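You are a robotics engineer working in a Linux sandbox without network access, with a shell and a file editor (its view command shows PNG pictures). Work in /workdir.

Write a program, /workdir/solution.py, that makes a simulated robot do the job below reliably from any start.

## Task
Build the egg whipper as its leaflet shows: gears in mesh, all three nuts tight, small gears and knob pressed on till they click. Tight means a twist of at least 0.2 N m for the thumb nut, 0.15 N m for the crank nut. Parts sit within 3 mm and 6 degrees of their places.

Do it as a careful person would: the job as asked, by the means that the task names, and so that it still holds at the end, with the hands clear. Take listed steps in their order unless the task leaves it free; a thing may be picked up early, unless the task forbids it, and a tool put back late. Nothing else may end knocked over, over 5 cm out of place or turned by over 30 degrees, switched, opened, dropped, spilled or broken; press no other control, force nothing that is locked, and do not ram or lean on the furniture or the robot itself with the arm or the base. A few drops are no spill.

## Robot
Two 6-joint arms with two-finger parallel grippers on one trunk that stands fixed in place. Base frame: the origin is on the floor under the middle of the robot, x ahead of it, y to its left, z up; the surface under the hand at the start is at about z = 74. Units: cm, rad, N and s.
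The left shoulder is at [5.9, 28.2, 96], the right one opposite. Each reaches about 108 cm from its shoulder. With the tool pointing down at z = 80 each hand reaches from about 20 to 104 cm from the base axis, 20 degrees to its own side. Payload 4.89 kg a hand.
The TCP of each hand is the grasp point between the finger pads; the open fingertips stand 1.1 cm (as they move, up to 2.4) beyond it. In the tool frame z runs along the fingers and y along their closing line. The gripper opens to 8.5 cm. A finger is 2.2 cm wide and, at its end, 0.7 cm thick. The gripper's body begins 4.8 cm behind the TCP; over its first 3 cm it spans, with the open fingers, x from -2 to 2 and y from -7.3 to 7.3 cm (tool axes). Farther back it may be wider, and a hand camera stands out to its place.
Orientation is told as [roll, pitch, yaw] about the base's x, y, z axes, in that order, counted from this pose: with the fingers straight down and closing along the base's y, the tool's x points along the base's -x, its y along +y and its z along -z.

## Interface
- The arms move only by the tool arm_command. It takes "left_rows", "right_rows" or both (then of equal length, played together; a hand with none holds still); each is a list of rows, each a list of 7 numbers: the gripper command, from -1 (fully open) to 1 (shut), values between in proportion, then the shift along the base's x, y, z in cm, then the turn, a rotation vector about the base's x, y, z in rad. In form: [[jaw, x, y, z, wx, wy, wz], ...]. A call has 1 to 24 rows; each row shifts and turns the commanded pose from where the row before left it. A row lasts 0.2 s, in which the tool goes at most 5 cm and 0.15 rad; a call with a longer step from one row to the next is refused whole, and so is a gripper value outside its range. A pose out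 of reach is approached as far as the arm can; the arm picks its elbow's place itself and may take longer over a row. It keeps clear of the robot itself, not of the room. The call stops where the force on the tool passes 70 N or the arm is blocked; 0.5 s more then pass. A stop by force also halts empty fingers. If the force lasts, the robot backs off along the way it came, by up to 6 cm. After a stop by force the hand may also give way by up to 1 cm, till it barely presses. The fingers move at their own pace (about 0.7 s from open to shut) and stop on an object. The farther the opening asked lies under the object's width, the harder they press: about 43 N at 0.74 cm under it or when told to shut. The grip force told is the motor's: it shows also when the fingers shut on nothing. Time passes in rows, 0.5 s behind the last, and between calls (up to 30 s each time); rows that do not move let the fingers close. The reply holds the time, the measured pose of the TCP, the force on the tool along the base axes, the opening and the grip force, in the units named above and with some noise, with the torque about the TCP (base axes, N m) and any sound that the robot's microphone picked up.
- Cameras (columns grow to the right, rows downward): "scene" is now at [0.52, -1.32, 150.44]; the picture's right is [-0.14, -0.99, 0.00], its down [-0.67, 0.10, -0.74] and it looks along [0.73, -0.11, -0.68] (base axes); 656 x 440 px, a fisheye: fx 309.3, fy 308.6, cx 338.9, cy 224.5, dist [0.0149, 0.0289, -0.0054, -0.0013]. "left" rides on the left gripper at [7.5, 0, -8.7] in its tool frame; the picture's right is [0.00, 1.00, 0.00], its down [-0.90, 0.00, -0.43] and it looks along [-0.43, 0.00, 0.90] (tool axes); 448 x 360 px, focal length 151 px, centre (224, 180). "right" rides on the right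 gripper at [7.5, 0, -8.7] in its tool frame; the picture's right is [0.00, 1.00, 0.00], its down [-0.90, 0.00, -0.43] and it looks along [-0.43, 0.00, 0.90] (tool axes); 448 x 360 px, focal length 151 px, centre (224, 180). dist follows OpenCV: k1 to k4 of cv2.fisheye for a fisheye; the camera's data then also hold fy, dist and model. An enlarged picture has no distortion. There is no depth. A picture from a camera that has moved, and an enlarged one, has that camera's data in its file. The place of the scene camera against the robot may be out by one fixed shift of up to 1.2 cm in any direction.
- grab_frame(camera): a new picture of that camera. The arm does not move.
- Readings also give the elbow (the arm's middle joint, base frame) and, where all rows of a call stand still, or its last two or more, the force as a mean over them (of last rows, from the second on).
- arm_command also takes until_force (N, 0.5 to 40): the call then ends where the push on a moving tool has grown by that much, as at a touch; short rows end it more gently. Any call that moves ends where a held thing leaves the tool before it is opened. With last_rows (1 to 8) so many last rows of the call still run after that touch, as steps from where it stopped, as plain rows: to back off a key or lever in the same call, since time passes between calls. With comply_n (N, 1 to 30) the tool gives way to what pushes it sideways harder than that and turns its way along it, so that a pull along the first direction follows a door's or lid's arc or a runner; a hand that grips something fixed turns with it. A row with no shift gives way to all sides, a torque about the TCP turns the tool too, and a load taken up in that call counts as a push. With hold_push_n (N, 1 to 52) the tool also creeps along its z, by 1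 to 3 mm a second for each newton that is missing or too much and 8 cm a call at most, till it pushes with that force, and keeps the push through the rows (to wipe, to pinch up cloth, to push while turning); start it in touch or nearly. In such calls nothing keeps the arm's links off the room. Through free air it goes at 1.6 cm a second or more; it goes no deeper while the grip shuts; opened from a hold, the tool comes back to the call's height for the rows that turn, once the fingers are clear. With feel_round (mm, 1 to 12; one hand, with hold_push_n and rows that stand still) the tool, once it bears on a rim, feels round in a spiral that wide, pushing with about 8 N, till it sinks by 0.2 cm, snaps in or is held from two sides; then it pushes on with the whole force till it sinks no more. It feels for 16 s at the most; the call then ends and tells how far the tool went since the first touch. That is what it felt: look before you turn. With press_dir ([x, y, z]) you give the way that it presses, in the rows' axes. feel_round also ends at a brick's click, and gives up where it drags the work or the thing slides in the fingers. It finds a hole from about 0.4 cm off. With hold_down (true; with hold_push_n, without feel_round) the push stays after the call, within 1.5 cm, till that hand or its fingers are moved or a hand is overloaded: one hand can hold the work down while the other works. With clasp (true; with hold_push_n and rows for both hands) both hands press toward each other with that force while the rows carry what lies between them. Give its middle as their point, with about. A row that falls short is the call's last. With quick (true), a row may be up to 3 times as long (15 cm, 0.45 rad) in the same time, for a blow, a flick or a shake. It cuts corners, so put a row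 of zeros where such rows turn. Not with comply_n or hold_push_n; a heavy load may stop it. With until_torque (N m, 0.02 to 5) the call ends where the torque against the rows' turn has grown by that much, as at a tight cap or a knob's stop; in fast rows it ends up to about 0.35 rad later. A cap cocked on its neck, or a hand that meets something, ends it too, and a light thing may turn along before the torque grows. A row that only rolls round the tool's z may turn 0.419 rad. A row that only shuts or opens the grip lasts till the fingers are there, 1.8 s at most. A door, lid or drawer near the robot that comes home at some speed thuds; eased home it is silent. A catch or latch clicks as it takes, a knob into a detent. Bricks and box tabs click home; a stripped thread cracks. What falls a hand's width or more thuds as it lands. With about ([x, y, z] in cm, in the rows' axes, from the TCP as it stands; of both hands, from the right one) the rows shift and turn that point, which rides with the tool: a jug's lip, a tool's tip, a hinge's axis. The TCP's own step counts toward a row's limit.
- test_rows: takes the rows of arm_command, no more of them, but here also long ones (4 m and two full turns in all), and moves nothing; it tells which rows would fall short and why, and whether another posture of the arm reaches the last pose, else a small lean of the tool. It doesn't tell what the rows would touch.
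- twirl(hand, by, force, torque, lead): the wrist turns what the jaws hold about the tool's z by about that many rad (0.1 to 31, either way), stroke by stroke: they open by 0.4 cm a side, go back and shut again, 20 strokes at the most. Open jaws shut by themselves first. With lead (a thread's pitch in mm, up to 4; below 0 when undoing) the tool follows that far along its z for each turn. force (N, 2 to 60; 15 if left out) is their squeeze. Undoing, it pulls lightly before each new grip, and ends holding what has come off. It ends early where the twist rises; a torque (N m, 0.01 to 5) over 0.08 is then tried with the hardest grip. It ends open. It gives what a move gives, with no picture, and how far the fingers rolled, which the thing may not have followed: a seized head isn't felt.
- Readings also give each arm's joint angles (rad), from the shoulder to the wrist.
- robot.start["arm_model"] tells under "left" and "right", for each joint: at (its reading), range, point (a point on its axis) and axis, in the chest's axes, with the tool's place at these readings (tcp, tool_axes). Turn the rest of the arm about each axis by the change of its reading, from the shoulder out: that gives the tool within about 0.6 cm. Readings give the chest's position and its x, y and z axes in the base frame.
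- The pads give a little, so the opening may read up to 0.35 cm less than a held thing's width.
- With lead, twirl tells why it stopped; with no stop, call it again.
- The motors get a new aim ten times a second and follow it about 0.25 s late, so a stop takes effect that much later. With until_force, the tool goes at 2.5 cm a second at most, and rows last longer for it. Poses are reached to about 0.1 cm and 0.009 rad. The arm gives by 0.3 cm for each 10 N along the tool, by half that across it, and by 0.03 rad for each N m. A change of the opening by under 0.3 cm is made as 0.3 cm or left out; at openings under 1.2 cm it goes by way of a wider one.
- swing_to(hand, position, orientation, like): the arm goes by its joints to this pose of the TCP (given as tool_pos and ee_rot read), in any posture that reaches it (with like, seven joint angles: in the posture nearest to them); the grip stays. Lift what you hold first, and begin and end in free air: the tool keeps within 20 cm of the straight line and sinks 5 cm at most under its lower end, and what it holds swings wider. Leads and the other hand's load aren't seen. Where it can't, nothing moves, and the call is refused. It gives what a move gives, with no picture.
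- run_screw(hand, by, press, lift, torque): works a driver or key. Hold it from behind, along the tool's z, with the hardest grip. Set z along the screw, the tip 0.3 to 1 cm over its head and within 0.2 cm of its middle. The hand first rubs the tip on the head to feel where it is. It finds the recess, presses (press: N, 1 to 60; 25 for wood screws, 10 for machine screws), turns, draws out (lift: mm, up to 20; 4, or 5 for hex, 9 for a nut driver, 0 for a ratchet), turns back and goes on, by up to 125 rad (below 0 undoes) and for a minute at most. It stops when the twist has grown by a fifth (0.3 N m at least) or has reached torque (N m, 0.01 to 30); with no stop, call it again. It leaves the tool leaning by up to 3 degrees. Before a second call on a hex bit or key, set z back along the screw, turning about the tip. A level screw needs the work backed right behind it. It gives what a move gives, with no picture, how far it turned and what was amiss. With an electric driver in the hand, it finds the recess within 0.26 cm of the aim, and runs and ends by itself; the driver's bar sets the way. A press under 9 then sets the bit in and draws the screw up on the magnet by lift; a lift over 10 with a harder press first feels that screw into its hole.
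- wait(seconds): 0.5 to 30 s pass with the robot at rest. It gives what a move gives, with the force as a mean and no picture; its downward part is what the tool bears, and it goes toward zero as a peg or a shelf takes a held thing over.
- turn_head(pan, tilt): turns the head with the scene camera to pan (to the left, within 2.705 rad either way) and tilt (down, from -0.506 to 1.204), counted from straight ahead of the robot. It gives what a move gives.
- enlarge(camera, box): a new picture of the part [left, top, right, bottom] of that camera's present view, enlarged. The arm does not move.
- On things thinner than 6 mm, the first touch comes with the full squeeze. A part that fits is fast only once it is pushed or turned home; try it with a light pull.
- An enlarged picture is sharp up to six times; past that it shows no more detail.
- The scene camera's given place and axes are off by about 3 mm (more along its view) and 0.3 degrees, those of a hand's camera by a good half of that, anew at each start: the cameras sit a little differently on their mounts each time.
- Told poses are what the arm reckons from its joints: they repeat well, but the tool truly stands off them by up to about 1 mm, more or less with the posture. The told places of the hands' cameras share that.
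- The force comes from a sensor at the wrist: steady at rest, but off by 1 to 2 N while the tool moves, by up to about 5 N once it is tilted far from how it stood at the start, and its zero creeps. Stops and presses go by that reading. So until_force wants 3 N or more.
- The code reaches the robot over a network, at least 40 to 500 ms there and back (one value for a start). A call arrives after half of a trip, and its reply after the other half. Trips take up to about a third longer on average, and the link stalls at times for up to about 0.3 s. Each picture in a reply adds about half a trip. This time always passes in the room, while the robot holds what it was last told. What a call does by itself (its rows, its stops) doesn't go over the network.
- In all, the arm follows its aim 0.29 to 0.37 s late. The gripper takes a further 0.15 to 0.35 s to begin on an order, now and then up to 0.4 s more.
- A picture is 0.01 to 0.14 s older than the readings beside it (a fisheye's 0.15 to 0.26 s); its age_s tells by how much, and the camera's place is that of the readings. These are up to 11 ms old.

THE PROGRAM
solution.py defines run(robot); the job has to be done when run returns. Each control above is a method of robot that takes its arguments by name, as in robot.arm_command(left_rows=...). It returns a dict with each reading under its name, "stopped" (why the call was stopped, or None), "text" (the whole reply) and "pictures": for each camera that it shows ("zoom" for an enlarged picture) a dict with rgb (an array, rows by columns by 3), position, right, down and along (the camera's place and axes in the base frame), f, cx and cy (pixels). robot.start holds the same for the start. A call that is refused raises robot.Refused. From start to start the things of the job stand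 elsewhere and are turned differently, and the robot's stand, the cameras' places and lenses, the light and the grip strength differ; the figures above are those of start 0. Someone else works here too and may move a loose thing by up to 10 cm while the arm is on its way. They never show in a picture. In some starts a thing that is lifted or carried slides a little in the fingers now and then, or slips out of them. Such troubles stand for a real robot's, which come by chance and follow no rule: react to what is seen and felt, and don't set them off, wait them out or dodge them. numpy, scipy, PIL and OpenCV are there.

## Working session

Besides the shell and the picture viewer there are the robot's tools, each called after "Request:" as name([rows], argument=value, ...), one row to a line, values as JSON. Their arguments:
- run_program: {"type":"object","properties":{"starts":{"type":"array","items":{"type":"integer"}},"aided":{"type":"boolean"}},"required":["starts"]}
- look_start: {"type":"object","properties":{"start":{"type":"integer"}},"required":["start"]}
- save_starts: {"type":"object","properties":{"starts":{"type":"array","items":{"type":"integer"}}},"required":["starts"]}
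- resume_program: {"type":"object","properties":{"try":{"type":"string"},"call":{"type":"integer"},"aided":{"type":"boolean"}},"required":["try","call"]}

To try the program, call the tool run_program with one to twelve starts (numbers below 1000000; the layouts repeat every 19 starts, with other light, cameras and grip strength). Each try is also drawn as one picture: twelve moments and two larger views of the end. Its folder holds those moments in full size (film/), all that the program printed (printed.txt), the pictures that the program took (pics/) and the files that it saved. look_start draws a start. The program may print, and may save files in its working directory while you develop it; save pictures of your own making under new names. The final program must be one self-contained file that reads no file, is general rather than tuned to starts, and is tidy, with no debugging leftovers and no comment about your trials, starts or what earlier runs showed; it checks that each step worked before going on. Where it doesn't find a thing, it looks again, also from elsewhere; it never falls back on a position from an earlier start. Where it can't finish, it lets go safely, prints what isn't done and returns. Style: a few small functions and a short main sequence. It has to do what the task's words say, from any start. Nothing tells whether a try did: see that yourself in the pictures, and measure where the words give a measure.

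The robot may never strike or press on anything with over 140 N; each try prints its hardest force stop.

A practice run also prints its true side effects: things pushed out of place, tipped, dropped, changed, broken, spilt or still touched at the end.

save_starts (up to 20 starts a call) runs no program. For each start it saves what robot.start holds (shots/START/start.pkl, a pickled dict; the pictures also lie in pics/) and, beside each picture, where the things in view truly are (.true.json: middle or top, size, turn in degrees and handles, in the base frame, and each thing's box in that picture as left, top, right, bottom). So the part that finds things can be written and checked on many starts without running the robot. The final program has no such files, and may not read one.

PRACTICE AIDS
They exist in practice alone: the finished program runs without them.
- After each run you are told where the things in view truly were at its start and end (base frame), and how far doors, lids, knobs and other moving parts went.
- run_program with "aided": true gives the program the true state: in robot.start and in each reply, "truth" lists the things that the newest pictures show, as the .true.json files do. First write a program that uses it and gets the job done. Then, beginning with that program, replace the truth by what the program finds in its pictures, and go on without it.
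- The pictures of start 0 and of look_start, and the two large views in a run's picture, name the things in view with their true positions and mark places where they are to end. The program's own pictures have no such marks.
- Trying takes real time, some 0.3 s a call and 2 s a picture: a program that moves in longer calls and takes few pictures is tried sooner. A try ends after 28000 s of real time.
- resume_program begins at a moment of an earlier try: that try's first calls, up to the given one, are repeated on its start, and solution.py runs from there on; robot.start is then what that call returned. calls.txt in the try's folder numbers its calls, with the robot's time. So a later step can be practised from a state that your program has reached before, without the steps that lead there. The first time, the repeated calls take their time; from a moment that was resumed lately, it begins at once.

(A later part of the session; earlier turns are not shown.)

```bash
cd /workdir && cat src/70_steps.py
```

```text
# ---------------------------------------------------------------- mounting a part

def remeasure(bench, view, part, spread, above=-1.0):
    """Measure a mounted part anew; a plate takes the whole assembly along. Returns whether it showed well."""
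    frame, support = refine([view], part.kind, part.pose, spread, bench.hiding(part), above=above)
    if support > 0.5:
        shift_part(bench, part, frame)
    return support > 0.5


def shift_part(bench, part, frame):
    change = frame @ inv(part.pose)
    for thing in bench.things:
        if thing is part or thing.mounted and part.kind in PLATES:
            thing.pose = change @ thing.pose


def measure_assembly(bench, arm):
    """Measure where the whipper stands, by its topmost plate; returns whether it was about where it had been."""
    plate = next(thing for kind in PLATES for thing in bench.all(kind, mounted=True))
    kind, spread = plate.kind, (0.5, 0.5, 0.03, 0.002, 0.002, 0.06)
    if remeasure(bench, arm.look(plate.middle, kind.span), plate, spread):
        return True
    view = arm.look(plate.middle, kind.span + 12)
    for _, frame in candidates(view, kind, square(plate.pose[:3, 3], 12), 1, [shift(z=plate.pose[2, 3] - TABLE)]):
        shift_part(bench, plate, shift(*frame[:2, 3], plate.pose[2, 3]) @ spin(yaw_of(frame)))
    return False


def sight(bench, arm, step, host):
    """Measure the assembly and then the host, from above the place where the load is to go."""
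    for _ in range(3):
        seat = best_seat(bench, arm, step.seats(host))
        bench.go_over(arm, shift(z=step.entry) @ seat @ inv(arm.hold), moved(host.pose, step.marks))
        if measure_assembly(bench, arm):
            break
    else:
        raise Trouble("the whipper is not where it was")
    if host.kind is CRANK:
        turn_to_fit(arm.look(host.pose[:3, 3], CRANK.radius + 0.5), host, CRANK.edges, 0.3)
    points = moved(host.pose, step.marks)
    view = arm.look(points.mean(0), norm(points - points.mean(0), axis=1).max() + 1.2)
    spread = (0.25, 0.25, 0.03, 0.002, 0.002, 0.03 if host.kind is CRANK else 0.002)
    if not remeasure(bench, view, host, spread, step.marks[:, 2].min() - 2.5) and host.kind not in PLATES:
        raise Trouble(f"the {host.kind.name} does not show well")
    if step.kind is CRANK:
        turn_to_fit(view, host, SQUARE_END, 0.04)


def turn_to_fit(view, thing, edges, blur):
    """Turn a thing about its own axis to where the edges fit the view best."""
    poses = thing.pose @ spin(np.arange(720) * pi / 360)
    thing.pose = poses[edge_score(view, edges, poses, blur).argmax()]


def meshed(bench, arm, seat):
    """The seat, turned so that a gear in the hand meets the gaps of its neighbour."""
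    mates = bench.all(SMALL_GEAR, mounted=True)
    if arm.load.kind not in (SMALL_GEAR, LARGE_GEAR) or not mates:
        return seat
    mate, tooth = min(mates, key=lambda gear: norm((gear.pose - seat)[:2, 3])), arm.load.kind.period
    remeasure(bench, arm.look(mate.middle, 3), mate, (0.1, 0.1, 0.03, 0.002, 0.002, 0.27))
    bearing = np.arctan2(*(seat - mate.pose)[1::-1, 3])
    wanted = bearing + pi + tooth * (0.5 - (yaw_of(mate.pose) - bearing) / mate.kind.period)
    return seat @ spin(wrap(wanted - yaw_of(seat), tooth))


def line_up(arm, goal):
    """Bring the load to the goal by what the camera sees of it, in the smallest steps that the arm can make."""
    for attempt in range(5):
        check_hold(arm)
        turn = turn_of(goal @ inv(arm.load.pose))
        turn = 0.009 * np.round(turn / 0.009) * (abs(turn) > 0.005 + 0.002 * attempt)
        target = nudged(arm.aim, np.r_[0, 0, 0, turn])
        way = (goal - target @ arm.hold)[:3, 3]
        way = 0.1 * np.round(way / 0.1) * (abs(way) > array([0.055, 0.055, 0.2]) + 0.005 * attempt)
        if not (way.any() or turn.any()):
            return
        arm.move(pose(way) @ target, 1.0)


def lower_into(arm, seat, step):
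    """Lower the load into its seat; where it catches, push gently, then feel round. Returns whether it got there."""
    def height():
        return (arm.tool @ arm.hold - seat)[2, 3] - proud

    if arm.overreach() > 0.3:
        raise Trouble(f"the {step.kind.name} has ridden up in the fingers")
    proud = max(step.proud, arm.short())
    feel_down(arm, height(), 0.6, 6.0)
    for rows, feeling in ((14, {}), (2, {"feel_round": 3}), (2, {"feel_round": 3})):
        if height() > 0.3 and arm.holds():
            arm.follow([arm.aim] * rows, hold_push_n=8, press_dir=[0, 0, -1], **feeling)
    if not arm.holds():
        raise Trouble(f"the {step.kind.name} has left the fingers")
    if -0.5 < height() < 0.3:
        return True
    arm.lift(step.entry + 1 - proud - height(), 0.5)
    return False


def insert(bench, arm, step, host):
    """Put the load into its seat on the host, and keep hold of it."""
    for _ in range(3):
        sight(bench, arm, step, host)
        seat = meshed(bench, arm, best_seat(bench, arm, step.seats(host)))
        above = shift(z=step.entry + 1) @ seat
        check_hold(arm)
        bench.travel(arm, above @ inv(arm.hold))
        line_up(arm, above)
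        arm.sounds.clear()
        if lower_into(arm, seat, step):
            return
    raise Trouble(f"the {step.kind.name} does not go in")


def press(bench, arm, step):
    """Push the load on until it clicks."""
    for force in (30, 38):
        if "snap" not in arm.sounds:
            arm.lift(-1.8, 0.15, until_force=force)
    if "snap" not in arm.sounds:
        raise Trouble(f"the {arm.load.kind.name} does not click")


def screw(bench, arm, step, twist):
    """Run the nut in the fingers down its thread until it takes well over the twist; the hand follows it down."""
    seated, rolled = arm.aim[2, 3] + arm.overreach() - step.proud, 0.0
    for _ in range(6):
        reply = arm.twirl(31, torque=1.4 * twist, lead=THREAD_PITCH)
        rolled, why = rolled + reply.get("fingers rolled", 0), reply["stopped"] or ""
        arm.open_to(step.kind.grip.width + 1.2)
        arm.lift(seated + step.proud * max(1 - rolled / THREAD_ROLL, 0) - arm.aim[2, 3])
        if "rose to the torque" in why or any(float(held) > 1.15 * twist for held in re.findall(r"([\d.]+) N m", why)):
            return
    bench.faults.append(f"the {step.kind.name} is not tight")


def tighten_thumb_nut(bench, arm, step):
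    screw(bench, arm, step, 0.2)


def tighten_crank_nut(bench, arm, step):
    """The other hand stands in the crank's way while the nut is tightened; then the crank is turned as in the leaflet."""
    crank, other = bench.all(CRANK, mounted=True)[0], bench.other(arm)
    stop = pose((4.6, 0, 0.5), (0, pi / 3, 0)) @ spin(array(ACROSS)) @ DOWN @ shift(z=-fingertip(0))
    tools = (crank.pose @ ANY_TURN[2:-1, None] @ stop).reshape(-1, 4, 4)
    costs = awkwardness(bench, other, tools, 0) + awkwardness(bench, other, tools @ shift(z=-9), 0)
    costs += 0.1 * abs(tools[:, 1, 3] - 24 * tools[:, 1, 2] - other.shoulder[1])
    if not np.isfinite(costs.min()):
        raise Trouble("the other hand cannot reach the crank")
    tool, other.jaw = tools[costs.argmin()], 1.0
    bench.travel(other, tool @ shift(z=-9))
    other.move(tool, 1.5)
    screw(bench, arm, step, 0.15)
    with suppress(Trouble):
        other.move(tool @ shift(z=-9), 1.5)
        bench.park(other)
        wanted = yaw_of(bench.all(BASE, mounted=True)[0].pose) + CRANK_BEARING
        crank.pose = crank.pose @ spin(wanted - yaw_of(crank.pose))
        turn_gears(bench, arm, (np.arctan2(*-tool[1::-1, 2]) + 0.35 - wanted - 0.1) % (2 * pi) + 0.1)


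def turn_gears(bench, arm, angle):
    """Turn the gears by the crank nut; teeth that catch on each other are freed by a short turn back."""
    at_nut, meshing = arm.aim, True
    for _ in range(6):
        angle -= arm.twirl(angle if meshing else -0.4).get("fingers rolled", angle)
        arm.lift(3.0)
        meshing = in_mesh(bench, arm)
        bench.travel(arm, shift(z=3.0) @ at_nut)
        arm.move(at_nut)
        if meshing and angle < 0.6:
            break
    if not meshing:
        bench.faults.append("the gears are not in mesh")


def in_mesh(bench, arm):
    """Look at the small gears: one that stands tooth on tooth with its neighbour leans away from its place."""
    gears = bench.all(SMALL_GEAR, mounted=True)
    bench.go_over(arm, arm.aim, np.vstack([gear.outline for gear in gears]))
    measure_assembly(bench, arm)
    for gear in gears:
        view = arm.look(gear.middle, SMALL_GEAR.span + 1)
        frame, support = refine([view], SMALL_GEAR, gear.pose, (0.3, 0.3, 0.3, 0.15, 0.15, 0.27), bench.hiding(gear))
        if support > 0.6 and norm((frame - gear.pose)[:2] @ (0, 0, SMALL_GEAR.height, 1)) > 0.42:
            return False
    return True


def confirm(bench, arm, thing, step, host):
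    """See that the part, let go of, sits where it should; in doubt, measure the assembly and look again from above.

    For a part that has clicked or been tightened, that is proof enough.
    """
    spread = (0.2, 0.2, 0.3, 0.03, 0.03 + step.droop / 4, 0.03 + step.droop / 4)
    for in_doubt in (False, True):
        if in_doubt:
            bench.go_over(arm, arm.aim, thing.outline, thing)
            measure_assembly(bench, arm)
        seat = step.seats(host)[0]
        seat = seat if thing.kind in PLATES else seat @ spin(yaw_of(thing.pose) - yaw_of(seat))
        view = arm.look(thing.middle, thing.kind.span + 1)
        frame, support = refine([view], thing.kind, seat @ pose(turn=(0, step.droop, 0)), spread, bench.hiding(thing), axes=seat)
        if support > 0.55 and norm((frame - seat)[:3, 3]) < 0.45:
            thing.pose, thing.mounted = seat, True
            shift_part(bench, thing, shift(*frame[:2, 3], seat[2, 3]) @ spin(yaw_of(frame)))
            return
    if not step.finish:
        raise Trouble(f"the {thing.kind.name} does not sit in its place")
    thing.pose, thing.mounted = seat, True


# ---------------------------------------------------------------- the leaflet's steps

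@dataclass
class Step:
    kind: Kind
    host: Kind                   # what it goes on
    place: tuple                 # where it ends, in the host's frame
    entry: float                 # how far above that place it first meets the host
    marks: np.ndarray            # the points of the host that it has to find its way over or into
    proud: float = 0.0           # how far above its place it comes to rest by itself
    finish: object = None        # what takes it the rest of the way
    which: int = 0               # which of the hosts
    droop: float = 0.0           # how far it sags about its y until it is screwed down

    def seats(self, host):
        turns = {DECK: ANY_TURN[:1], BRIDGE: ANY_TURN[:1], CRANK: ANY_TURN[::6]}.get(self.kind, ANY_TURN)
        return host.pose @ shift(*self.place) @ turns


def rim(radius, z, *places):
    return np.vstack([ring(radius, z, *at, count=8)[:, :3] for at in places or [(0, 0)]])


THREAD_PITCH = 1.25              # mm
THREAD_ROLL = 38.0               # about how far a nut turns from the end of its thread to its seat
CRANK_BEARING = 3.4              # on the base: over its foot, and away from the funnel
STEPS = [
    Step(BOWL, BASE, (0, 0, 1.6), 12.8, rim(6, 2.3)),
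    Step(DECK, BASE, (0, 0, 9.2), 5.2, rim(0.35, 14.4, *POSTS)),
    *(Step(BEATER, DECK, (*at, -5.95), 6.5, rim(1.54, 0.5, at)) for at in BEATER_HOLES),
    *(Step(SMALL_GEAR, BEATER, (0, 0, 7.3), 1.2, rim(1.3, 7.4), 0.1, press, which) for which in (0, 1)),
    Step(LARGE_GEAR, DECK, (*SHAFT, 0.5), 2.4, np.r_[rim(0.4, 2.1, SHAFT), rim(0.8, 0.5, FUNNEL_HOLE)]),
    *(Step(SLEEVE, BASE, (*at, 9.7), 4.7, rim(0.35, 14.4, at)) for at in POSTS),
    Step(BRIDGE, BASE, (0, 0, 12.4), 6.4, rim(0.35, 14.4, *POSTS)),
    *(Step(THUMB_NUT, BASE, (*at, 13.2), 1.2, rim(0.35, 14.4, at), 0.77, tighten_thumb_nut) for at in POSTS),
    Step(CRANK, LARGE_GEAR, (0, 0, 7.04), 2.05, rim(0.6, 8.0), droop=0.2),
    Step(CRANK_NUT, LARGE_GEAR, (0, 0, 8.04), 1.05, rim(0.3, 9.1), 0.6, tighten_crank_nut),
    Step(KNOB, CRANK, (*CRANK_PIN, 1.0), 1.45, rim(0.9, 2.45, CRANK_PIN), 0.1, press),
    Step(FUNNEL, BRIDGE, (*FUNNEL_HOLE, -3.5), 4.3, rim(0.85, 0.8, FUNNEL_HOLE)),
    Step(STRAINER, FUNNEL, (0, 0, 5.8), 0.9, rim(2.6, 6.7))]


def mount(bench, step):
    host = bench.all(step.host, mounted=True)[step.which]
    arm = fetch(bench, step.kind, step.seats(host), upright=bool(step.finish))
    insert(bench, arm, step, host)
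    if step.finish:
        step.finish(bench, arm, step)
    confirm(bench, arm, let_go(arm), step, host)
    bench.tried.clear()


def persist(bench, action, *details):
    """Do the action; after trouble, free the hands and try again. Returns whether it was done."""
    for attempt in range(6):
        try:
            if attempt:
                free_hands(bench)
            action(bench, *details)
            return True
        except (Trouble, bench.robot.Refused) as trouble:
            print(f"Trouble: {trouble}.")
    return False


def withdraw(bench):
    """Let go of whatever is still held, on the table or on what lies below it, and take both arms away."""
    with suppress(Trouble, bench.robot.Refused):
        free_hands(bench)
    for arm in sorted(bench.arms, key=lambda arm: not arm.load):
        with suppress(Trouble, bench.robot.Refused):
            if arm.load:
                feel_down(arm, arm.tool[2, 3] - TABLE)
                let_go(arm)
            bench.park(arm)


def run(robot):
    bench, to_do = Bench(robot), list(STEPS)
    if persist(bench, take_stock):
        while to_do and persist(bench, mount, to_do[0]):
            to_do.pop(0)
    withdraw(bench)
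    faults = bench.faults + [f"the {step.kind.name} is not mounted" for step in to_do]
    print(f"Not done: {', '.join(faults)}." if faults else "The egg whipper is built.")
```

```bash
cd /workdir && cat src/55_finding.py; cat tools/lg.sh; cat tools/load.py
```

```text
# ---------------------------------------------------------------- finding things

def overview(bench):
    """The whole table from the head's camera, with both arms out of the way."""
    for arm in bench.arms:
        bench.park(arm)
    bench.robot.turn_head(pan=0, tilt=0.8)
    boxes = [[u - 72, v - 72, u + 72, v + 72] for u in (338, 225, 455) for v in (275, 175)]
    pictures = [bench.robot.enlarge(camera="scene", box=box)["pictures"]["zoom"] for box in boxes]
    return View(mosaic(pictures), mount=bench.head_mount)


def survey(view, area):
    """Everything that this view shows on the table."""
    things = []
    for kind in SEARCH_ORDER:
        margin = {RACK: [[0, 0], [0, -12]], EGG_TRAY: [[0, -12], [0, 0]]}.get(kind, 0)
        for frame in likely(view, kind, area + margin)[:1]:
            things.append(Thing(kind, frame))
            view.cover(kind.blocks[kind is RACK:], frame)
    return things


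def likely(view, kind, area, count=6):
    return [frame for score, frame in candidates(view, kind, area, count) if score > LEAST_SCORE.get(kind, 0.3)]


def square(centre, half):
    return centre[:2] + array([[-half], [half]])


def table_views(bench):
    """Views that cover the table, each with its area: what has changed in the head's, all of that, then the hands'."""
    view = overview(bench)
    for mask, margin in ((view.changed_since(bench.first_view), [[-2, -20], [0, 25]]), (1, 0)):
        view.limit(mask)
        yield view, bench.area + margin
    for place in grid((86, 62, 38), (14, -12, 40, -38), [TABLE]):
        arm = bench.arms[int(place[1] < 0)]
        with suppress(NoWay):
            bench.go_over(arm, arm.unrolled(pose(place + 26 * UP) @ DOWN), place[None])
            yield arm.look(place, 20), square(place, 19).clip(*bench.area)


def sightings(bench, kind):
    """Things that may be of this kind: those that are known, then those that a new search turns up."""
    yield from bench.all(kind)
    kind, offered = bench.looks(kind), []
    for view, area in table_views(bench):
        for thing in bench.things:
            if thing.mounted or thing.kind.grip:
                view.cover(thing.kind.blocks, thing.pose)
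        for thing in [Thing(kind, frame) for frame in likely(view, kind, area)[:3]]:
            if all(norm(thing.middle - middle) > 3 for middle in offered):
                offered.append(thing.middle)
                bench.things.append(thing)
                yield thing


def find(bench, kind, examine):
    """The first thing of this kind that stands up to a close look, and what that look gave."""
    for thing in sightings(bench, kind):
        result = examine(thing)
        if result:
            return thing, result
        bench.things.remove(thing)
    raise Trouble(f"the {kind.name} cannot be found")


def calibrate(bench, arm, base):
    """Learn how the hand's camera truly sits, from views of the base at several turns of the wrist."""
    middle, views, arm.mount = base.pose[:3, 3] + 5 * UP, [], shift()
    for yaw in (-2.2, -0.7, 0.8, 2.3):
        bench.travel(arm, arm.unrolled(shift(*middle[:2], TABLE + 24) @ DOWN) @ spin(yaw))
        views.append(arm.look(middle, 13))
    frame = next((frame for view in views for frame in likely(view, BASE, square(middle, 12))), None)
    if frame is None:
        return False
    singly = [refine([view], BASE, frame, (0.8, 0.8, 0.6, 0.003, 0.003, 0.05), [])[0] for view in views]
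    edges = [visible(view, BASE.edges, seen, [(BASE.blocks, seen)]) for view, seen in zip(views, singly)]
    spread = array([0.5, 0.5, 0.01, 0.002, 0.002, 0.05, 0.3, 0.3, 0.3, 0.006, 0.006, 0.006])

    def mount(x):
        return pose(CAMERA + x[6:9], x[9:]) @ pose(-CAMERA)

    def where(x, view):
        return view.tool @ inv(view.tool @ mount(x)) @ nudged(frame, x[:6])

    def misfits(x):
        gaps = [moved(where(x, view) - seen, thinned(BASE.edges, 12)[:, :3]) for view, seen in zip(views, singly)]
        return np.r_[np.ravel(gaps) / 0.1, x / spread]

    x = fit(views, edges, where, least_squares(misfits, np.zeros(12), loss="cauchy").x, spread, window=0.12)
    if min(borne_out(view, rows, where(x, view)) for view, rows in zip(views, edges)) < 0.68:
        return False
    arm.mount, base.pose = mount(x), nudged(frame, x[:6])
    return True


def take_stock(bench):
    """Find the parts, and set all three cameras right by the base."""
    def examine(base):
        seen = base.pose
        return all(calibrate(bench, arm, base) for arm in bench.arms) and list((base.pose - seen)[:2, 3])

    view = overview(bench)
    bench.first_view, bench.area = view.thumbnail(), table_extent(view)
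    bench.things = survey(view, bench.area)
    base, error = find(bench, BASE, examine)
    base.mounted = True
    if norm(error) < 2.5:
        bench.head_mount = shift(*error)
        for thing in bench.things:
            thing.pose = thing.pose if thing is base else bench.head_mount @ thing.pose


def resting_spread(kind):
    return array([0.2, 0.2, 0.1 + 8 * kind.lean, 0.004 + kind.lean, 0.004 + kind.lean, 0.08])


def guesses(bench, arm, thing, reach):
    """How a loose thing may lie within reach of where it is expected, the likeliest first: in any of its rests, or as left."""
    kind = bench.looks(thing.kind)
    wide = arm.look(thing.middle, kind.span + reach + 1)
    for other in bench.all(kind) + bench.all(kind, mounted=True) + bench.all(LEAFLET) * (kind.name in bench.dropped):
        if other is not thing:
            wide.cover(other.kind.blocks, other.pose)
    rated = []
    for rest in kind.rests:
        for rank, (score, frame) in enumerate(candidates(wide, kind, square(thing.middle, reach + 1), 3, [rest])):
            guess = Thing(kind, frame)
            hidden = 1 - in_sight(wide.eye, guess.outline, bench.hiding(guess, thing)).mean()
            rated.append((score - 0.08 * rank - 0.3 * hidden - 0.01 * norm(guess.middle - thing.middle), guess))
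    rated.sort(key=lambda one: -one[0])
    as_left = [Thing(kind, thing.pose, handled=True)] * (thing.handled and reach < 5)
    return as_left + [guess for score, guess in rated[:6] if score > rated[0][0] - 0.3]


@dataclass
class Match:
    """A guess at how a thing lies, fitted to some views."""
    guess: Thing
    views: list
    merit: float = 0.0           # how much of the views it explains
    support: float = 1.0         # in the least favourable view


def match(bench, views, guess, skip, leaning=False):
    """Fit the guess to the views, as resting on the table or as leaning on something."""
    kind, bodies = guess.kind, bench.hiding(guess, skip)
    spread = resting_spread(kind) * ([3, 3, 1, 1, 1, 3] if abs(guess.pose[2, 2]) < 0.7 else 1)
    frame, support = refine(views, kind, guess.pose, (0.5, 0.5, 0.8, 0.35, 0.35, 0.25) if leaning else spread, bodies)
    result = Match(replace(guess, pose=frame), views)
    bonus = 0.1 * guess.handled + 0.12 * (frame[2, 2] > 0.7) - 0.15 * leaning
    for view in views:
        if len(views) > 1:
            frame, support = refine([view], kind, result.guess.pose, (0.06, 0.06, 0.06, 0.003, 0.003, 0.01), bodies)
        edges = visible(view, kind.edges, frame, [(kind.blocks, frame)])
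        shown = view.outline(placed(frame, edges))[2].sum()
        result.merit += shown * (2 * support - 1 + edge_score(view, edges, frame[None], 0.05)[0] + bonus)
        result.support = min(result.support, support)
    return result


def identify(bench, arm, thing, tool, options):
    """The best of the guesses about one place, if it is borne out from above and, in doubt, from one side as well."""
    def look_at(guess):
        return arm.look(guess.middle, guess.kind.span + 0.7)

    def ranked(matches, least):
        return sorted((one for one in matches if one.support > least), key=lambda one: -one.merit)

    place, dropped, matches = options[0], thing.kind.name in bench.dropped, []
    tool = pose(place.middle - thing.middle) @ tool
    if norm(place.middle - thing.middle) > 4:
        bench.go_over(arm, tool, place.outline, thing)
    for guess in options:
        views, reverse = [look_at(guess)], pose(guess.middle) @ spin(pi) @ pose(-guess.middle) @ guess.pose
        either_way = [guess] + [Thing(guess.kind, reverse)] * int(abs(reverse[2, 2]) < 0.7 and not guess.handled)
        matches += [match(bench, views, one, thing) for one in either_way]
    matches = ranked(matches, 0.45)[:4]
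    if matches and (dropped or matches[0].support < 0.8):
        bench.go_over(arm, tool, place.outline, thing, unit(matches[0].views[0].eye - place.middle), 0.5)
        pairs = [(one.views + [look_at(one.guess)], one.guess) for one in matches]
        matches = ranked([match(bench, views, guess, thing) for views, guess in pairs], 0.55)
        if dropped and not (matches and matches[0].support > 0.85):
            matches = ranked(matches + [match(bench, views, guess, thing, leaning=True) for views, guess in pairs], 0.55)
    return matches[0] if matches else None


def inspect(bench, arm, thing, tool):
    """Look down on a loose thing and measure it. Returns the view, or None if the thing is not about there."""
    for reach in (3.0, 12.0):
        bench.go_over(arm, tool, thing.outline, thing)
        options = guesses(bench, arm, thing, reach)
        while options:
            together = [guess for guess in options if norm(guess.middle - options[0].middle) < 4]
            options = [guess for guess in options if guess not in together]
            with suppress(NoWay):
                found = identify(bench, arm, thing, tool, together)
                if found:
                    thing.pose = found.guess.pose
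                    thing.kind = UPRIGHT[thing.kind.name] if thing.pose[2, 2] > 0.7 else found.guess.kind
                    return found.views[0]


def bare_places(bench, radius):
    """Places on the table with room for a thing of this radius, the roomiest first."""
    view = overview(bench)
    xs, ys = np.arange(30, 90, 0.5), np.arange(-50, 50, 0.5)
    places = grid(xs, ys, [TABLE])
    light = tint(view.rgb)[..., 0]
    smooth = abs(cv2.GaussianBlur(light, (0, 0), 1.5) - cv2.GaussianBlur(light, (0, 0), 5)) < 0.05
    bare = sample(view.likeness("bare") * smooth, view.project(places)) > 0.2
    for blocks, frame in bench.bodies(places, 0):
        bare &= distance(moved(inv(frame), places + 0.5 * UP), [one[:5] + [-99, 99] for one in blocks]) > 0.5
    room = 0.5 * cv2.distanceTransform(np.pad(bare.reshape(len(xs), -1), 1).astype("u1"), cv2.DIST_L2, 5)[1:-1, 1:-1].ravel()
    rated = [(rate, pose(place)) for rate, place in zip(room[room > radius + 1], places[room > radius + 1])]
    return [frame for _, frame in distinct(rated, 16, 6.0)] if rated else []
#!/bin/bash
# lg.sh RUN START FROM_PATTERN N [skip]
awk "/$3/,0" /workdir/runs/$(printf %03d $1)_start$2/log.txt | grep -v " wait " | sed -E 's/ d=\[[^]]*\]//; s/ dyaw.*//; s/ +/ /g; s/ n=1//; s/\[ /[/g; s/(\.[0-9]{2})[0-9]/\1/g; s/ M=\[[^]]*\]//; s/; the commanded pose is now.*//; s/ fit / /; s/sup=//' | cut -c1-${6:-130} | tail -n +${5:-1} | head -$4
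"""exec the src files into a namespace for offline tests"""
import glob,sys,pickle,json,time
sys.path.insert(0,'/workdir/tools')
from mont import mont
for _f in sorted(glob.glob('/workdir/src/[0-9]*.py')):
    exec(compile(open(_f).read(),_f,'exec'),globals())
np.set_printoptions(precision=3,suppress=True,linewidth=160)
def saved(s): return pickle.load(open(glob.glob(f'/workdir/runs/00[67]_start{19+s}/sv.pkl')[0],'rb'))
NAMES={'whipper base':'base','whipper bowl':'bowl','gear deck':'deck','bridge plate':'bridge','spacer sleeve':'sleeve','crank arm':'crank','yolk strainer':'strainer','crank knob':'knob'}
def truth(s):
    T={}
    for f in glob.glob(f'/workdir/shots/{s}/pics/*.true.json'):
        for t in json.load(open(f))['things']: T[t['name'],tuple(t['centre'])]=dict(t,name=NAMES.get(t['name'],t['name']))
    return list(T.values())
def draw(v,E,im=None,z=1,col=(0,255,0)):
    if im is None: im=cv2.resize(v.rgb.clip(0,255).astype('u1'),None,fx=z,fy=z,interpolation=cv2.INTER_CUBIC)
    uv,n,ok=v.outline(E)
    for a in uv[ok]: cv2.circle(im,tuple(int(x) for x in ((a+.5)*z-.5)*16),16,col,-1,cv2.LINE_AA,4)
    return im
KINDS={k.name:k for k in SEARCH_ORDER}
def fitfile(run,n):
    vs,name,frame,spread,bodies,F=pickle.load(open(glob.glob(f'/workdir/runs/{run:03d}_*')[0]+f'/f{n:03d}.pkl','rb')); out=[]
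    for rgb,eye,axes,focal,centre,tool,gr in vs:
        v=View.__new__(View); v.rgb=rgb.astype('f4'); v.eye,v.axes,v.focal,v.centre,v.tool,v.gripper=eye,axes,focal,centre,tool,gr; v.open=np.ones(rgb.shape[:2],'f4'); v.cache={}; out.append(v)
    return out,KINDS[name],frame,spread,bodies,F
def radial(v,F,z,r0,r1,a0=0,a1=2*pi,x=0,y=0,n=360,m=120):
    a=np.linspace(a0,a1,n); r=np.linspace(r0,r1,m)
    P=np.stack([x+r[:,None]*np.cos(a),y+r[:,None]*np.sin(a),z+0*r[:,None]*a],-1)
    return sample(v.rgb,v.project(moved(F,P.reshape(-1,3))).reshape(m,n,2)).clip(0,255).astype('u1')
def refit(run,n,spread=None,search=None,z=1,axes=shift()):
    vs,k,fr,sp,b,F=fitfile(run,n); G,sup=refine(vs,k,fr,sp if spread is None else spread,b,search,axes)
    print(run,n,k.name,'sup %.2f'%sup,G[:3,3],'vs old',(G-F)[:3,3],G[:2,2])
    return draw(vs[-1],placed(G,visible(vs[-1],k.edges,G,b+[(k.blocks,G)])),z=z)
def ff(run,s,n):
    vs,name,frame,spread,bodies,F=pickle.load(open(f'/workdir/runs/{run:03d}_start{s}/f{n:03d}.pkl','rb'))[:6]; out=[]
    for rgb,eye,axes,focal,centre,tool,gr in vs:
        v=View.__new__(View); v.rgb=rgb.astype('f4'); v.eye,v.axes,v.focal,v.centre,v.tool,v.gripper=eye,axes,focal,centre,tool,gr; v.open=np.ones(rgb.shape[:2],'f4'); v.cache={}; out.append(v)
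    return out,KINDS[name],frame,spread,bodies,F
def viewfile(f):
    v=View.__new__(View); rgb,v.eye,v.axes,v.focal,v.centre,v.tool,v.gripper=pickle.load(open(f,'rb')); v.rgb=rgb.astype('f4'); v.open=np.ones(rgb.shape[:2],'f4'); v.cache={}; return v
def sheet(ims,cols=4,size=(448,360)):
    ims=[cv2.resize(i,size) for i in ims]
    while len(ims)%cols: ims.append(0*ims[0])
    cv2.imwrite('/tmp/vv.png',np.vstack([np.hstack(ims[i:i+cols]) for i in range(0,len(ims),cols)])[...,::-1])
def picview(path):
    j=json.load(open(path.replace('.png','.json'))); j['rgb']=cv2.imread(path)[...,::-1]
    return j
class R:
    start={s+k:v for s,p in(('left',[38,53,112]),('right',[38,-53,112])) for k,v in (('_tool_pos',p),('_ee_rot',[0,0,0]),('_opening',8.5),('_contact_force',[0,0,0]),('_moment',[0,0,0]))}
def bench_of(run,s,state='cal'):
    st=pickle.load(open(f'/workdir/runs/{run:03d}_start{s}/state_{state}.pkl','rb')); b=Bench(R); b.area=st['area']
    b.things=[Thing(KINDS[n],p,m) for n,p,m in st['things']]; return b
def told(p,r): return pose(p,Rotation.from_euler('xyz',r).as_rotvec())@DOWN
```

```bash
cd /workdir && cat tools/dev.py; ls runs/034_start95 | head -30; grep -n "Trouble\|step" runs/034_start95/log.txt | cut -c1-150 | head -50
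```

```text
# ======== development harness (not part of the final program)
import pickle as _pk, time as _tm, os as _os, sys as _sys
np.set_printoptions(precision=3, suppress=True, linewidth=170)
class _Robot:
    def __init__(s, r): s._r, s.n, s.start, s.Refused, s.truth, s.t = r, 0, r.start, r.Refused, [], 0
    def __getattr__(s, name):
        f = getattr(s._r, name)
        def call(**k):
            out = f(**k); s.n += 1; s.t = out.get('time') or getattr(s, 't', 0); s.truth = out.get('truth') or getattr(s, 'truth', [])
            print('#%d' % (s.n + _BASECALL[0]), name, out['text'], file=_FULL, flush=True)
            side = 'left' if 'left_rows' in k or k.get('hand') == 'left' else 'right'
            opts = {a: b for a, b in k.items() if not a.endswith('_rows')}
            first = out['text'].split('\n')
            sound = [(a, b if len(str(b)) < 300 else '') for a, b in out.items() if not a.startswith(('left', 'right', 'chest', 'head', 'time', 'text', 'stopped', 'pictures', 'truth'))]
            if name in ('arm_command', 'twirl', 'wait') and ((opts and opts != {'until_force': 5.0}) or out['stopped'] or sound or name != 'arm_command'):
                log('  #%d r%.0f %s %s z=%.2f F=%s M=%s open=%.2f %s %s' % (s.n + _BASECALL[0], _tm.time() - _T0, name[:5], opts, out[side + '_tool_pos'][2], np.round(out[side + '_contact_force'], 1), np.round(out[side + '_moment'], 2), out[side + '_opening'], (out['stopped'] or '').replace('the force on the tool changed by as much as was asked; the commanded pose now lies on the row', 'FORCE').split("'s line")[0][:260], sound or ''))
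            s.last = out
            return out
        return call
_LOG = open('log.txt', 'w'); _FULL = open('full.txt', 'w')
def log(*a): print(*a, file=_LOG, flush=True)
_N = [0]
def _draw(views, kind, frame, edges, tag, bodies=[]):
    for v in views[-1:]:
        im = v.rgb.clip(0, 255).astype('u1').copy(); uv, n, ok = v.outline(placed(frame, visible(v, edges, frame, bodies + [(kind.blocks, frame)])))
        for a in uv[ok]: cv2.circle(im, tuple(int(x) for x in a * 16), 14, (0, 255, 0), -1, cv2.LINE_AA, 4)
        cv2.putText(im, tag, (3, 14), 0, .5, (255, 0, 255), 1); cv2.imwrite('v%03d.jpg' % _N[0], im[..., ::-1])
_refine = refine
def refine(views, kind, frame, spread, bodies, search=None, axes=shift(), above=-1.0):
    F, sup = _refine(views, kind, frame, spread, bodies, search, axes, above); _N[0] += 1; edges = kind.edges[kind.edges[:, 2] > above]
    log('  v%03d fit %s n=%d sup=%.2f at %s d=%s tilt=%s dyaw=%.3f' % (_N[0], kind.name, len(views), sup, F[:3, 3], (F - frame)[:3, 3] @ axes[:3, :3], F[:2, 2], turn_of(F @ inv(frame))[2]))
    _draw(views, kind, F, kind.edges if edges is None else edges, '%d %s %.2f' % (_N[0], kind.name, sup), bodies)
    if _KEEP: _pk.dump(([(v.rgb.clip(0,255).astype('u1'), v.eye, v.axes, v.focal, v.centre, v.tool, v.gripper) for v in views], kind.name, frame, spread, bodies, F), open('f%03d.pkl' % _N[0], 'wb'))
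    return F, sup
_KEEP = True
_KINDS = {k.name: k for k in SEARCH_ORDER}
def save_state(b, name):
    st = dict(things=[(t.kind.name, t.pose, t.mounted) for t in b.things], area=b.area, head=b.head_mount, call=b.robot.n + _BASECALL[0],
              arms=[(a.mount, a.jaw, (a.aim, a.drift), b.things.index(a.load) if a.load else None, a.hold) for a in b.arms])
    _pk.dump(st, open('state_%s.pkl' % name, 'wb')); log('== %s done: call %d t=%s real=%.0f' % (name, st['call'], b.robot.t, _tm.time() - _T0))
_BASECALL = [0]; _T0 = _tm.time()
def load_state(b, path):
    st = _pk.load(open(path, 'rb')); b.things = [Thing(_KINDS[n], p, m) for n, p, m in st['things']]; b.area = st['area']; b.head_mount = st['head']; _BASECALL[0] = st['call']
    for a, (m, j, aim, l, h) in zip(b.arms, st['arms']): a.mount, a.jaw, (a.aim, a.drift), a.load, a.hold = m, j, aim, None if l is None else b.things[l], h

_TRUE = {'base': 'whipper base', 'bowl': 'whipper bowl', 'deck': 'gear deck', 'bridge': 'bridge plate', 'sleeve': 'spacer sleeve', 'crank': 'crank arm', 'strainer': 'yolk strainer', 'knob': 'crank knob'}
def _base(b): return [t for t in b.things if t.kind is BASE][0]
def tru(b, word):
    for t in b.robot.truth:
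        w = moved(inv(_base(b).pose), array([t['centre']]))[0]
        if t['name'] == _TRUE.get(word, word) and norm(w[:2]) < 13: log('   TRUE', t['name'], 'W', w, 'yaw', t['yaw'], 'tilt', t.get('tilt'), t.get('foot_top_z'))
def snap(b, name, point=None, half=40):
    """scene camera close-up"""
    p = b.robot.grab_frame(camera='scene')['pictures']['scene'] if not hasattr(b, '_cam') else b._cam; b._cam = p
    q = array([p['right'], p['down'], p['along']]) @ ((_base(b).pose[:3, 3] + 10 * UP if point is None else point) - p['position'])
    r = np.hypot(*q[:2]); u = array([p['cx'], p['cy']]) + p['f'] * np.arctan2(r, q[2]) * q[:2] / r
    z = b.robot.enlarge(camera='scene', box=[int(x) for x in (*(u - half), *(u + half))])['pictures']['zoom']
    cv2.imwrite(name + '.jpg', z['rgb'][..., ::-1])
import traceback as _tb, builtins as _bi
cv2.setNumThreads(1)
def print(*a, **k):
    _bi.print(*a, **k)
    if not k: log('!!', *a)
_ALL_STEPS = list(STEPS); _RESUME = None; _STOP = 99
_mount, _take_stock, _run, _pick, _lower_into, _line_up, _set_down, _overview = mount, take_stock, run, pick, lower_into, line_up, set_down, overview
def mount(b, step):
    i = [s is step for s in _ALL_STEPS].index(True)
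    if i >= _STOP: raise SystemExit
    log('-- step', i, step.kind.name, 'call', b.robot.n + _BASECALL[0])
    _mount(b, step); tru(b, step.kind.name)
    if step.kind is THUMB_NUT: tru(b, 'base'); tru(b, 'bridge')
    save_state(b, 's%02d' % i)
def take_stock(b):
    if _RESUME: load_state(b, _RESUME); return
    _take_stock(b); log('stock', ' '.join('%s(%.0f,%.0f)' % (t.kind.name, *t.pose[:2, 3]) for t in b.things), 'head', b.head_mount[:2, 3]); save_state(b, 'cal')
def pick(b, arm, thing, tool, v):
    log('  pick', arm.side, thing.kind.name, thing.pose[:3, 3], 'tilt %.0f' % np.degrees(np.arccos(-tool[2, 2]))); _pick(b, arm, thing, tool, v); log('  held open=%.2f' % arm.opening)
def lower_into(arm, seat, step):
    log('  lined', (arm.load.pose - seat)[:2, 3], turn_of(arm.load.pose @ inv(seat)) * 1000); ok = _lower_into(arm, seat, step)
    log('  left', (arm.tool @ arm.hold - seat)[:3, 3], ok); return ok
def set_down(b, arm, places):
    t = arm.load; _set_down(b, arm, places); log('  set down at', t.pose[:3, 3], 'axis', t.pose[:3, 2])
def overview(b):
    v = _overview(b); _N[0] += 1; cv2.imwrite('v%03d.jpg' % _N[0], v.rgb.clip(0, 255).astype('u1')[..., ::-1]); log('  v%03d overview' % _N[0]); return v
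def run(robot):
    try: _run(_Robot(robot))
    except SystemExit: pass
    except Exception: log(_tb.format_exc()); _bi.print(_tb.format_exc()[-400:])
    log('END cpu %.0f real %.0f' % (_tm.process_time(), _tm.time() - _T0))
def resume(run, state):
    """state: 'cal' or 'sNN'"""
    global _RESUME, STEPS
    _RESUME = '/workdir/runs/%s/state_%s.pkl' % (run, state); STEPS = _ALL_STEPS[0 if state == 'cal' else int(state[1:]) + 1:]
calls.txt
f002.pkl
f003.pkl
f004.pkl
f005.pkl
f006.pkl
f007.pkl
f008.pkl
f009.pkl
f010.pkl
f011.pkl
f012.pkl
f013.pkl
f014.pkl
f015.pkl
f016.pkl
f017.pkl
f018.pkl
f019.pkl
f020.pkl
f021.pkl
f022.pkl
f023.pkl
f024.pkl
f025.pkl
f026.pkl
f027.pkl
f028.pkl
f029.pkl
f030.pkl
12:-- step 0 bowl call 27
43:-- step 1 deck call 51
58:-- step 2 beater call 72
78:-- step 3 beater call 95
93:-- step 4 small gear call 115
100:!! Trouble: the right arm stopped: stopped in row 11 (right hand): the held thing left the tool; the commanded pose is now the measured one.
103:-- step 4 small gear call 130
157:!! Trouble: the fingers met something beside the small gear.
160:-- step 4 small gear call 185
187:!! Trouble: the fingers met something beside the small gear.
190:-- step 4 small gear call 210
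217:!! Trouble: the right arm stopped: stopped in row 1 (right hand): the force on the tool passed its limit at 73 N (the readings are from after the 
220:-- step 4 small gear call 232
254:!! Trouble: the fingers met something beside the small gear.
257:-- step 4 small gear call 257
345:-- step 5 small gear call 321
364:!! Trouble: the right arm stopped: stopped in row 5 (right hand): the held thing left the tool; the commanded pose is now the measured one.
369:-- step 5 small gear call 339
408:-- step 6 large gear call 369
443:-- step 7 sleeve call 390
473:-- step 8 sleeve call 415
500:-- step 9 bridge call 437
529:-- step 10 thumb nut call 461
563:-- step 11 thumb nut call 490
599:-- step 12 crank call 521
628:-- step 13 crank nut call 545
679:-- step 14 knob call 588
749:-- step 15 funnel call 649
777:-- step 16 strainer call 672
```

```bash
cd /workdir && grep -n "Trouble\|step" runs/034_start97/log.txt | cut -c1-150 | head -50;  grep -n "Trouble\|step" runs/034_start98/log.txt | cut -c1-150 | head -50
```

```text
12:-- step 0 bowl call 27
29:-- step 1 deck call 48
45:-- step 2 beater call 72
62:-- step 3 beater call 98
78:-- step 4 small gear call 129
95:-- step 5 small gear call 152
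112:-- step 6 large gear call 174
141:-- step 7 sleeve call 197
160:-- step 8 sleeve call 223
175:-- step 9 bridge call 243
193:-- step 10 thumb nut call 266
198:!! Trouble: the thumb nut has moved.
201:-- step 10 thumb nut call 273
212:!! Trouble: the left arm stopped: stopped in row 6 (left hand): the held thing left the tool; the commanded pose is now the measured one.
215:-- step 10 thumb nut call 295
266:-- step 11 thumb nut call 352
299:!! Trouble: the thumb nut cannot be gripped where it lies.
302:-- step 11 thumb nut call 380
343:!! Trouble: the thumb nut has moved.
346:-- step 11 thumb nut call 405
395:!! Trouble: the fingers met something beside the thumb nut.
398:-- step 11 thumb nut call 435
549:!! Trouble: the thumb nut cannot be gripped where it lies.
552:-- step 11 thumb nut call 504
585:!! Trouble: the thumb nut has moved.
588:-- step 11 thumb nut call 525
694:!! Trouble: the fingers met something beside the thumb nut.
12:-- step 0 bowl call 26
37:-- step 1 deck call 51
52:-- step 2 beater call 72
68:-- step 3 beater call 93
84:-- step 4 small gear call 115
101:-- step 5 small gear call 136
118:-- step 6 large gear call 159
128:!! Trouble: the right arm stopped: stopped in row 5 (right hand): the held thing left the tool; the commanded pose is now the measured one.
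131:-- step 6 large gear call 175
178:!! Trouble: the fingers met something beside the large gear.
181:-- step 6 large gear call 222
202:!! Trouble: the fingers met something beside the large gear.
205:-- step 6 large gear call 248
223:!! Trouble: the fingers met something beside the large gear.
226:-- step 6 large gear call 271
311:!! Trouble: the large gear has shifted in the fingers.
319:-- step 6 large gear call 351
371:!! Trouble: the large gear has shifted in the fingers.
```

```bash
cd /workdir && tools/lg.sh 34 95 "step 4" 175 60 170 | grep -v "v[0-9][0-9][0-9] small" 
```

```text
 #181 r322 arm_c {'until_force': 5.0} z=77.68 F=[0.6 -2.7 3.5] open=6.12 stopped in row 10 (right hand): FORCE 
 #182 r323 arm_c {'until_force': 5.0} z=77.68 F=[0.9 -2.3 2.9] open=6.12 stopped in row 3 (right hand): FORCE 
!! Trouble: the fingers met something beside the small gear.
-- step 4 small gear call 185
 v131 overview
 pick right small gear [36.92 -17.14 75.65] tilt 49
 #206 r356 arm_c {'until_force': 5.0} z=81.07 F=[-9. 0. 0.8] open=6.09 stopped in row 3 (right hand): FORCE 
 #207 r358 arm_c {'until_force': 5.0} z=81.08 F=[-7.5 2.2 -1.4] open=6.09 stopped in row 3 (right hand): FORCE 
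!! Trouble: the fingers met something beside the small gear.
-- step 4 small gear call 210
 v154 overview
 pick right small gear [36.95 -17.13 75.65] tilt 49
 #230 r395 arm_c {} z=81.66 F=[-3.8 -4.4 7.2] open=6.09 stopped in row 1 (right hand): the force on the tool passed its limit at 73 N (the readings are from after the sto
!! Trouble: the right arm stopped: stopped in row 1 (right hand): the force on the tool passed its limit at 73 N (the readings are from after the stop)
-- step 4 small gear call 232
 #233 r401 arm_c {} z=90.21 F=[-0.5 -0.3 -0.2] open=6.12 [('stops so far', '1, the hardest at 73 N')]
 #238 r405 arm_c {} z=86.77 F=[-0.7 -0.1 -0.5] open=6.12 [('stops so far', '1, the hardest at 73 N')]
 #242 r410 arm_c {} z=112.00 F=[-0.8 -0.2 -0.3] open=6.12 [('stops so far', '1, the hardest at 73 N')]
 v178 overview
 pick right small gear [36.93 -17.14 75.62] tilt 49
 #250 r422 arm_c {} z=81.58 F=[-6.6 -1.7 3.7] open=6.09 [('stops so far', '1, the hardest at 73 N')]
 #252 r425 arm_c {} z=80.77 F=[-14.4 -2.4 13.1] open=6.09 [('stops so far', '1, the hardest at 73 N')]
 #253 r426 arm_c {'until_force': 5.0} z=80.28 F=[-6.7 -0.4 -0.5] open=6.09 stopped in row 3 (right hand): FORCE [('stops so far', '1, the hardest at 73 N')]
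 #254 r427 arm_c {'until_force': 5.0} z=80.20 F=[-4.1 0.8 -1.6] open=6.12 stopped in row 3 (right hand): FORCE [('stops so far', '1, the hardest at 73 N')]
 #255 r429 arm_c {} z=84.32 F=[-2.4 1.2 -1.6] open=6.12 [('stops so far', '1, the hardest at 73 N')]
!! Trouble: the fingers met something beside the small gear.
-- step 4 small gear call 257
 #258 r432 arm_c {} z=86.88 F=[-1. -0.2 0.6] open=6.12 [('stops so far', '1, the hardest at 73 N')]
 #263 r436 arm_c {} z=86.87 F=[-0.5 0. 0.4] open=6.12 [('stops so far', '1, the hardest at 73 N')]
 #267 r440 arm_c {} z=112.03 F=[-0.4 0.1 0.3] open=6.12 [('stops so far', '1, the hardest at 73 N')]
 v202 overview
 pick right small gear [36.92 -17.13 75.59 ] tilt 49
 #275 r452 arm_c {} z=81.55 F=[-3.4 1.6 -2.4] open=6.12 [('stops so far', '1, the hardest at 73 N')]
 #277 r454 arm_c {} z=80.53 F=[-3.7 1.7 -1.7] open=6.12 [('stops so far', '1, the hardest at 73 N')]
 #278 r455 arm_c {'until_force': 5.0} z=76.45 F=[-3.6 1.2 -1.2] open=6.12 [('stops so far', '1, the hardest at 73 N')]
 #279 r457 arm_c {} z=76.45 F=[-3.7 1.3 -1. ] open=4.71 [('stops so far', '1, the hardest at 73 N')]
 #281 r459 arm_c {} z=79.38 F=[-3.6 1.8 -2.5] open=4.77 [('stops so far', '1, the hardest at 73 N')]
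 held open=4.77
 #283 r464 arm_c {} z=90.08 F=[-0.2 -2. 1.9] open=4.71 [('stops so far', '1, the hardest at 73 N')]
 #284 r465 arm_c {} z=78.44 F=[1.9 -3.6 1.7] open=4.71 [('stops so far', '1, the hardest at 73 N')]
 #286 r467 arm_c {} z=77.93 F=[1.3 -2.9 2.7] open=4.71 [('stops so far', '1, the hardest at 73 N')]
 #287 r469 arm_c {'until_force': 5.0} z=76.35 F=[1.2 -2.7 4. ] open=4.71 stopped in row 11 (right hand): FORCE [('stops so far', '1, the hardest at 73 N')]
 #288 r470 arm_c {} z=76.35 F=[1.4 -2.3 2.4] open=5.73 [('stops so far', '1, the hardest at 73 N')]
 #289 r470 arm_c {} z=79.36 F=[0.7 -2.9 1.7] open=5.73 [('stops so far', '1, the hardest at 73 N')]
 set down at [44.24 -26.17 76.18 ] axis [-0.82 0.47 0.31]
 #290 r472 arm_c {} z=87.77 F=[-1.5 0.2 0. ] open=6.12 [('stops so far', '1, the hardest at 73 N')]
 #295 r476 arm_c {} z=87.59 F=[-0.9 -0.4 0.5] open=6.12 [('stops so far', '1, the hardest at 73 N')]
 pick right small gear [44.50 -26.23 74.06] tilt 0
 #299 r479 arm_c {} z=79.92 F=[-0.9 -0.3 0.4] open=3.12 [('stops so far', '1, the hardest at 73 N')]
 #301 r480 arm_c {} z=78.89 F=[-0.2 0.4 0.8] open=3.12 [('stops so far', '1, the hardest at 73 N')]
 #302 r480 arm_c {'until_force': 5.0} z=77.62 F=[-0.6 0. 1. ] open=3.12 [('stops so far', '1, the hardest at 73 N')]
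 #303 r481 arm_c {} z=77.64 F=[-0.4 0.1 1.3] open=1.80 [('stops so far', '1, the hardest at 73 N')]
 #305 r483 arm_c {} z=80.58 F=[-1.3 -0.1 -1. ] open=1.80 [('stops so far', '1, the hardest at 73 N')]
 held open=1.80
 #306 r486 arm_c {} z=92.29 F=[-1.4 -0.5 0.4] open=1.80 [('stops so far', '1, the hardest at 73 N')]
 v224 deck 0.10 at [49.47 -5.05 83.22 ] tilt=[0. -0.]
 #309 r489 arm_c {} z=92.41 F=[-0.6 0.8 0.1] open=1.80 [('stops so far', '1, the hardest at 73 N')]
 v225 deck 0.99 at [49.75 -8.25 83.23 ] tilt=[0. -0.]
 v226 beater 1.00 at [51.93 -10.15 77.27 ] tilt=[-0. 0.]
 #313 r492 arm_c {} z=90.33 F=[-1.1 -0.1 -0.6] open=1.80 [('stops so far', '1, the hardest at 73 N')]
 #315 r493 arm_c {} z=90.31 F=[-1.1 -0.1 -0.3] open=1.80 [('stops so far', '1, the hardest at 73 N')]
```

```bash
cd /workdir && grep -n "^#20[0-6] " -A12 runs/034_start95/full.txt | grep -v "left_\|chest\|head pan" | cut -c1-220 | head -90; ls runs/034_start95 | grep -v "^[fv][0-9]"; cat tools/vv.py
```

```text
2313:#200 enlarge 3.65 times; it has an f, cx and cy of its own
2314:#201 enlarge 3.63 times; it has an f, cx and cy of its own
2315:#202 enlarge 3.63 times; it has an f, cx and cy of its own
2316:#203 arm_command time: 329.4
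2325-right_tool_pos: [35.65, -15.38, 81.78]
2326-right_ee_rot: [0.054, -0.844, -1.108]
2327-right_contact_force: [-18.3, -6.5, 13.3]
2328-right_moment: [0.61, -1.2, 0.7]
--
2337:#204 enlarge 5.37 times; it has an f, cx and cy of its own
2338:#205 arm_command time: 330.8
2347-right_tool_pos: [35.64, -15.21, 81.3]
2348-right_ee_rot: [0.077, -0.841, -1.121]
2349-right_contact_force: [-30.8, -3.9, 37.0]
2350-right_moment: [1.72, -2.36, 1.31]
--
2359:#206 arm_command time: 331.9
2368-right_tool_pos: [35.55, -15.06, 81.07]
2369-right_ee_rot: [0.126, -0.838, -1.145]
2370-right_contact_force: [-9.0, 0.0, 0.8]
2371-right_moment: [-0.13, -0.63, 0.44]
calls.txt
film
film.png
full.txt
log.txt
pics
printed.txt
solution.py
state_cal.pkl
state_s00.pkl
state_s01.pkl
state_s02.pkl
state_s03.pkl
state_s04.pkl
state_s05.pkl
state_s06.pkl
state_s07.pkl
state_s08.pkl
state_s09.pkl
state_s10.pkl
state_s11.pkl
state_s12.pkl
state_s13.pkl
state_s14.pkl
state_s15.pkl
state_s16.pkl
"""vv.py RUN start/n start/n ... -> /tmp/vv.png montage of overlay pics"""
import sys,cv2,glob,numpy as np
def path(a):
    s,n=a.split('/'); return f'/workdir/runs/{int(sys.argv[1]):03d}_start{s}/'+(f'v{int(n):03d}.jpg' if n.isdigit() else n+'.jpg')
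ims=[cv2.imread(path(a)) for a in sys.argv[2:]]
W,H=(336,270) if len(ims)>6 else (448,360)
def fit(im):
    s=min(W/im.shape[1],H/im.shape[0]); im=cv2.resize(im,None,fx=s,fy=s,interpolation=cv2.INTER_AREA); o=np.zeros((H,W,3),'u1'); o[:im.shape[0],:im.shape[1]]=im[:H,:W]; return o
ims=[fit(i) for i in ims]; c=min(4 if len(ims)>6 else 3,len(ims))
while len(ims)%c: ims.append(ims[0]*0)
cv2.imwrite('/tmp/vv.png',np.vstack([np.hstack(ims[i:i+c]) for i in range(0,len(ims),c)]))
```

```bash
cd /workdir && python3 tools/vv.py 34 95/131 95/154 95/202 && grep -n "stock" runs/034_start95/log.txt | cut -c1-600; awk '/step 4 small gear call 185/,/step 4 small gear call 210/' runs/034_start95/log.txt | cut -c1-140 | tail -8; cat runs/034_start95/printed.txt | head -30
```

```text
10:stock rack(72,-28) beater(86,-41) beater(64,-40) base(50,-5) deck(48,19) bridge(68,18) large gear(71,-10) small gear(39,-27) small gear(43,-35) funnel(95,-29) bowl(57,-27) leaflet(84,-2) egg tray(64,-52) strainer(83,-34) crank(70,3) thumb nut(42,41) thumb nut(79,27) sleeve(45,30) sleeve(61,35) crank nut(89,23) knob(55,33) head [-0.132 -0.197]
  pick right small gear [ 36.925 -17.14   75.658] tilt 49
  v132 fit small gear n=2 sup=0.77 at [ 36.928 -17.125  75.605] d=[ 0.003  0.015 -0.053] tilt=[-0. -0.] dyaw=-0.007
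  #206 r356 arm_c {'until_force': 5.0} z=81.07 F=[-9.   0.   0.8] M=[-0.13 -0.63  0.44] open=6.09 stopped in row 3 (right hand): FORCE 
  #207 r358 arm_c {'until_force': 5.0} z=81.08 F=[-7.5  2.2 -1.4] M=[-0.26 -0.48  0.44] open=6.09 stopped in row 3 (right hand): FORCE 
!! Trouble: the fingers met something beside the small gear.
  #209 r362 wait {'seconds': 0.5} z=85.24 F=[-4.5  2.5 -3.9] M=[-0.43 -0.33  0.24] open=6.12  
  #210 r363 wait {'seconds': 0.5} z=85.24 F=[-4.3  2.5 -3.7] M=[-0.43 -0.34  0.24] open=6.12  
-- step 4 small gear call 210
Trouble: the right arm stopped: stopped in row 11 (right hand): the held thing left the tool; the commanded pose is now the measured one.
Trouble: the fingers met something beside the small gear.
Trouble: the fingers met something beside the small gear.
Trouble: the right arm stopped: stopped in row 1 (right hand): the force on the tool passed its limit at 73 N (the readings are from after the stop); the commanded pose is now the measured one.
Trouble: the fingers met something beside the small gear.
Trouble: the right arm stopped: stopped in row 5 (right hand): the held thing left the tool; the commanded pose is now the measured one.
The egg whipper is built.
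```

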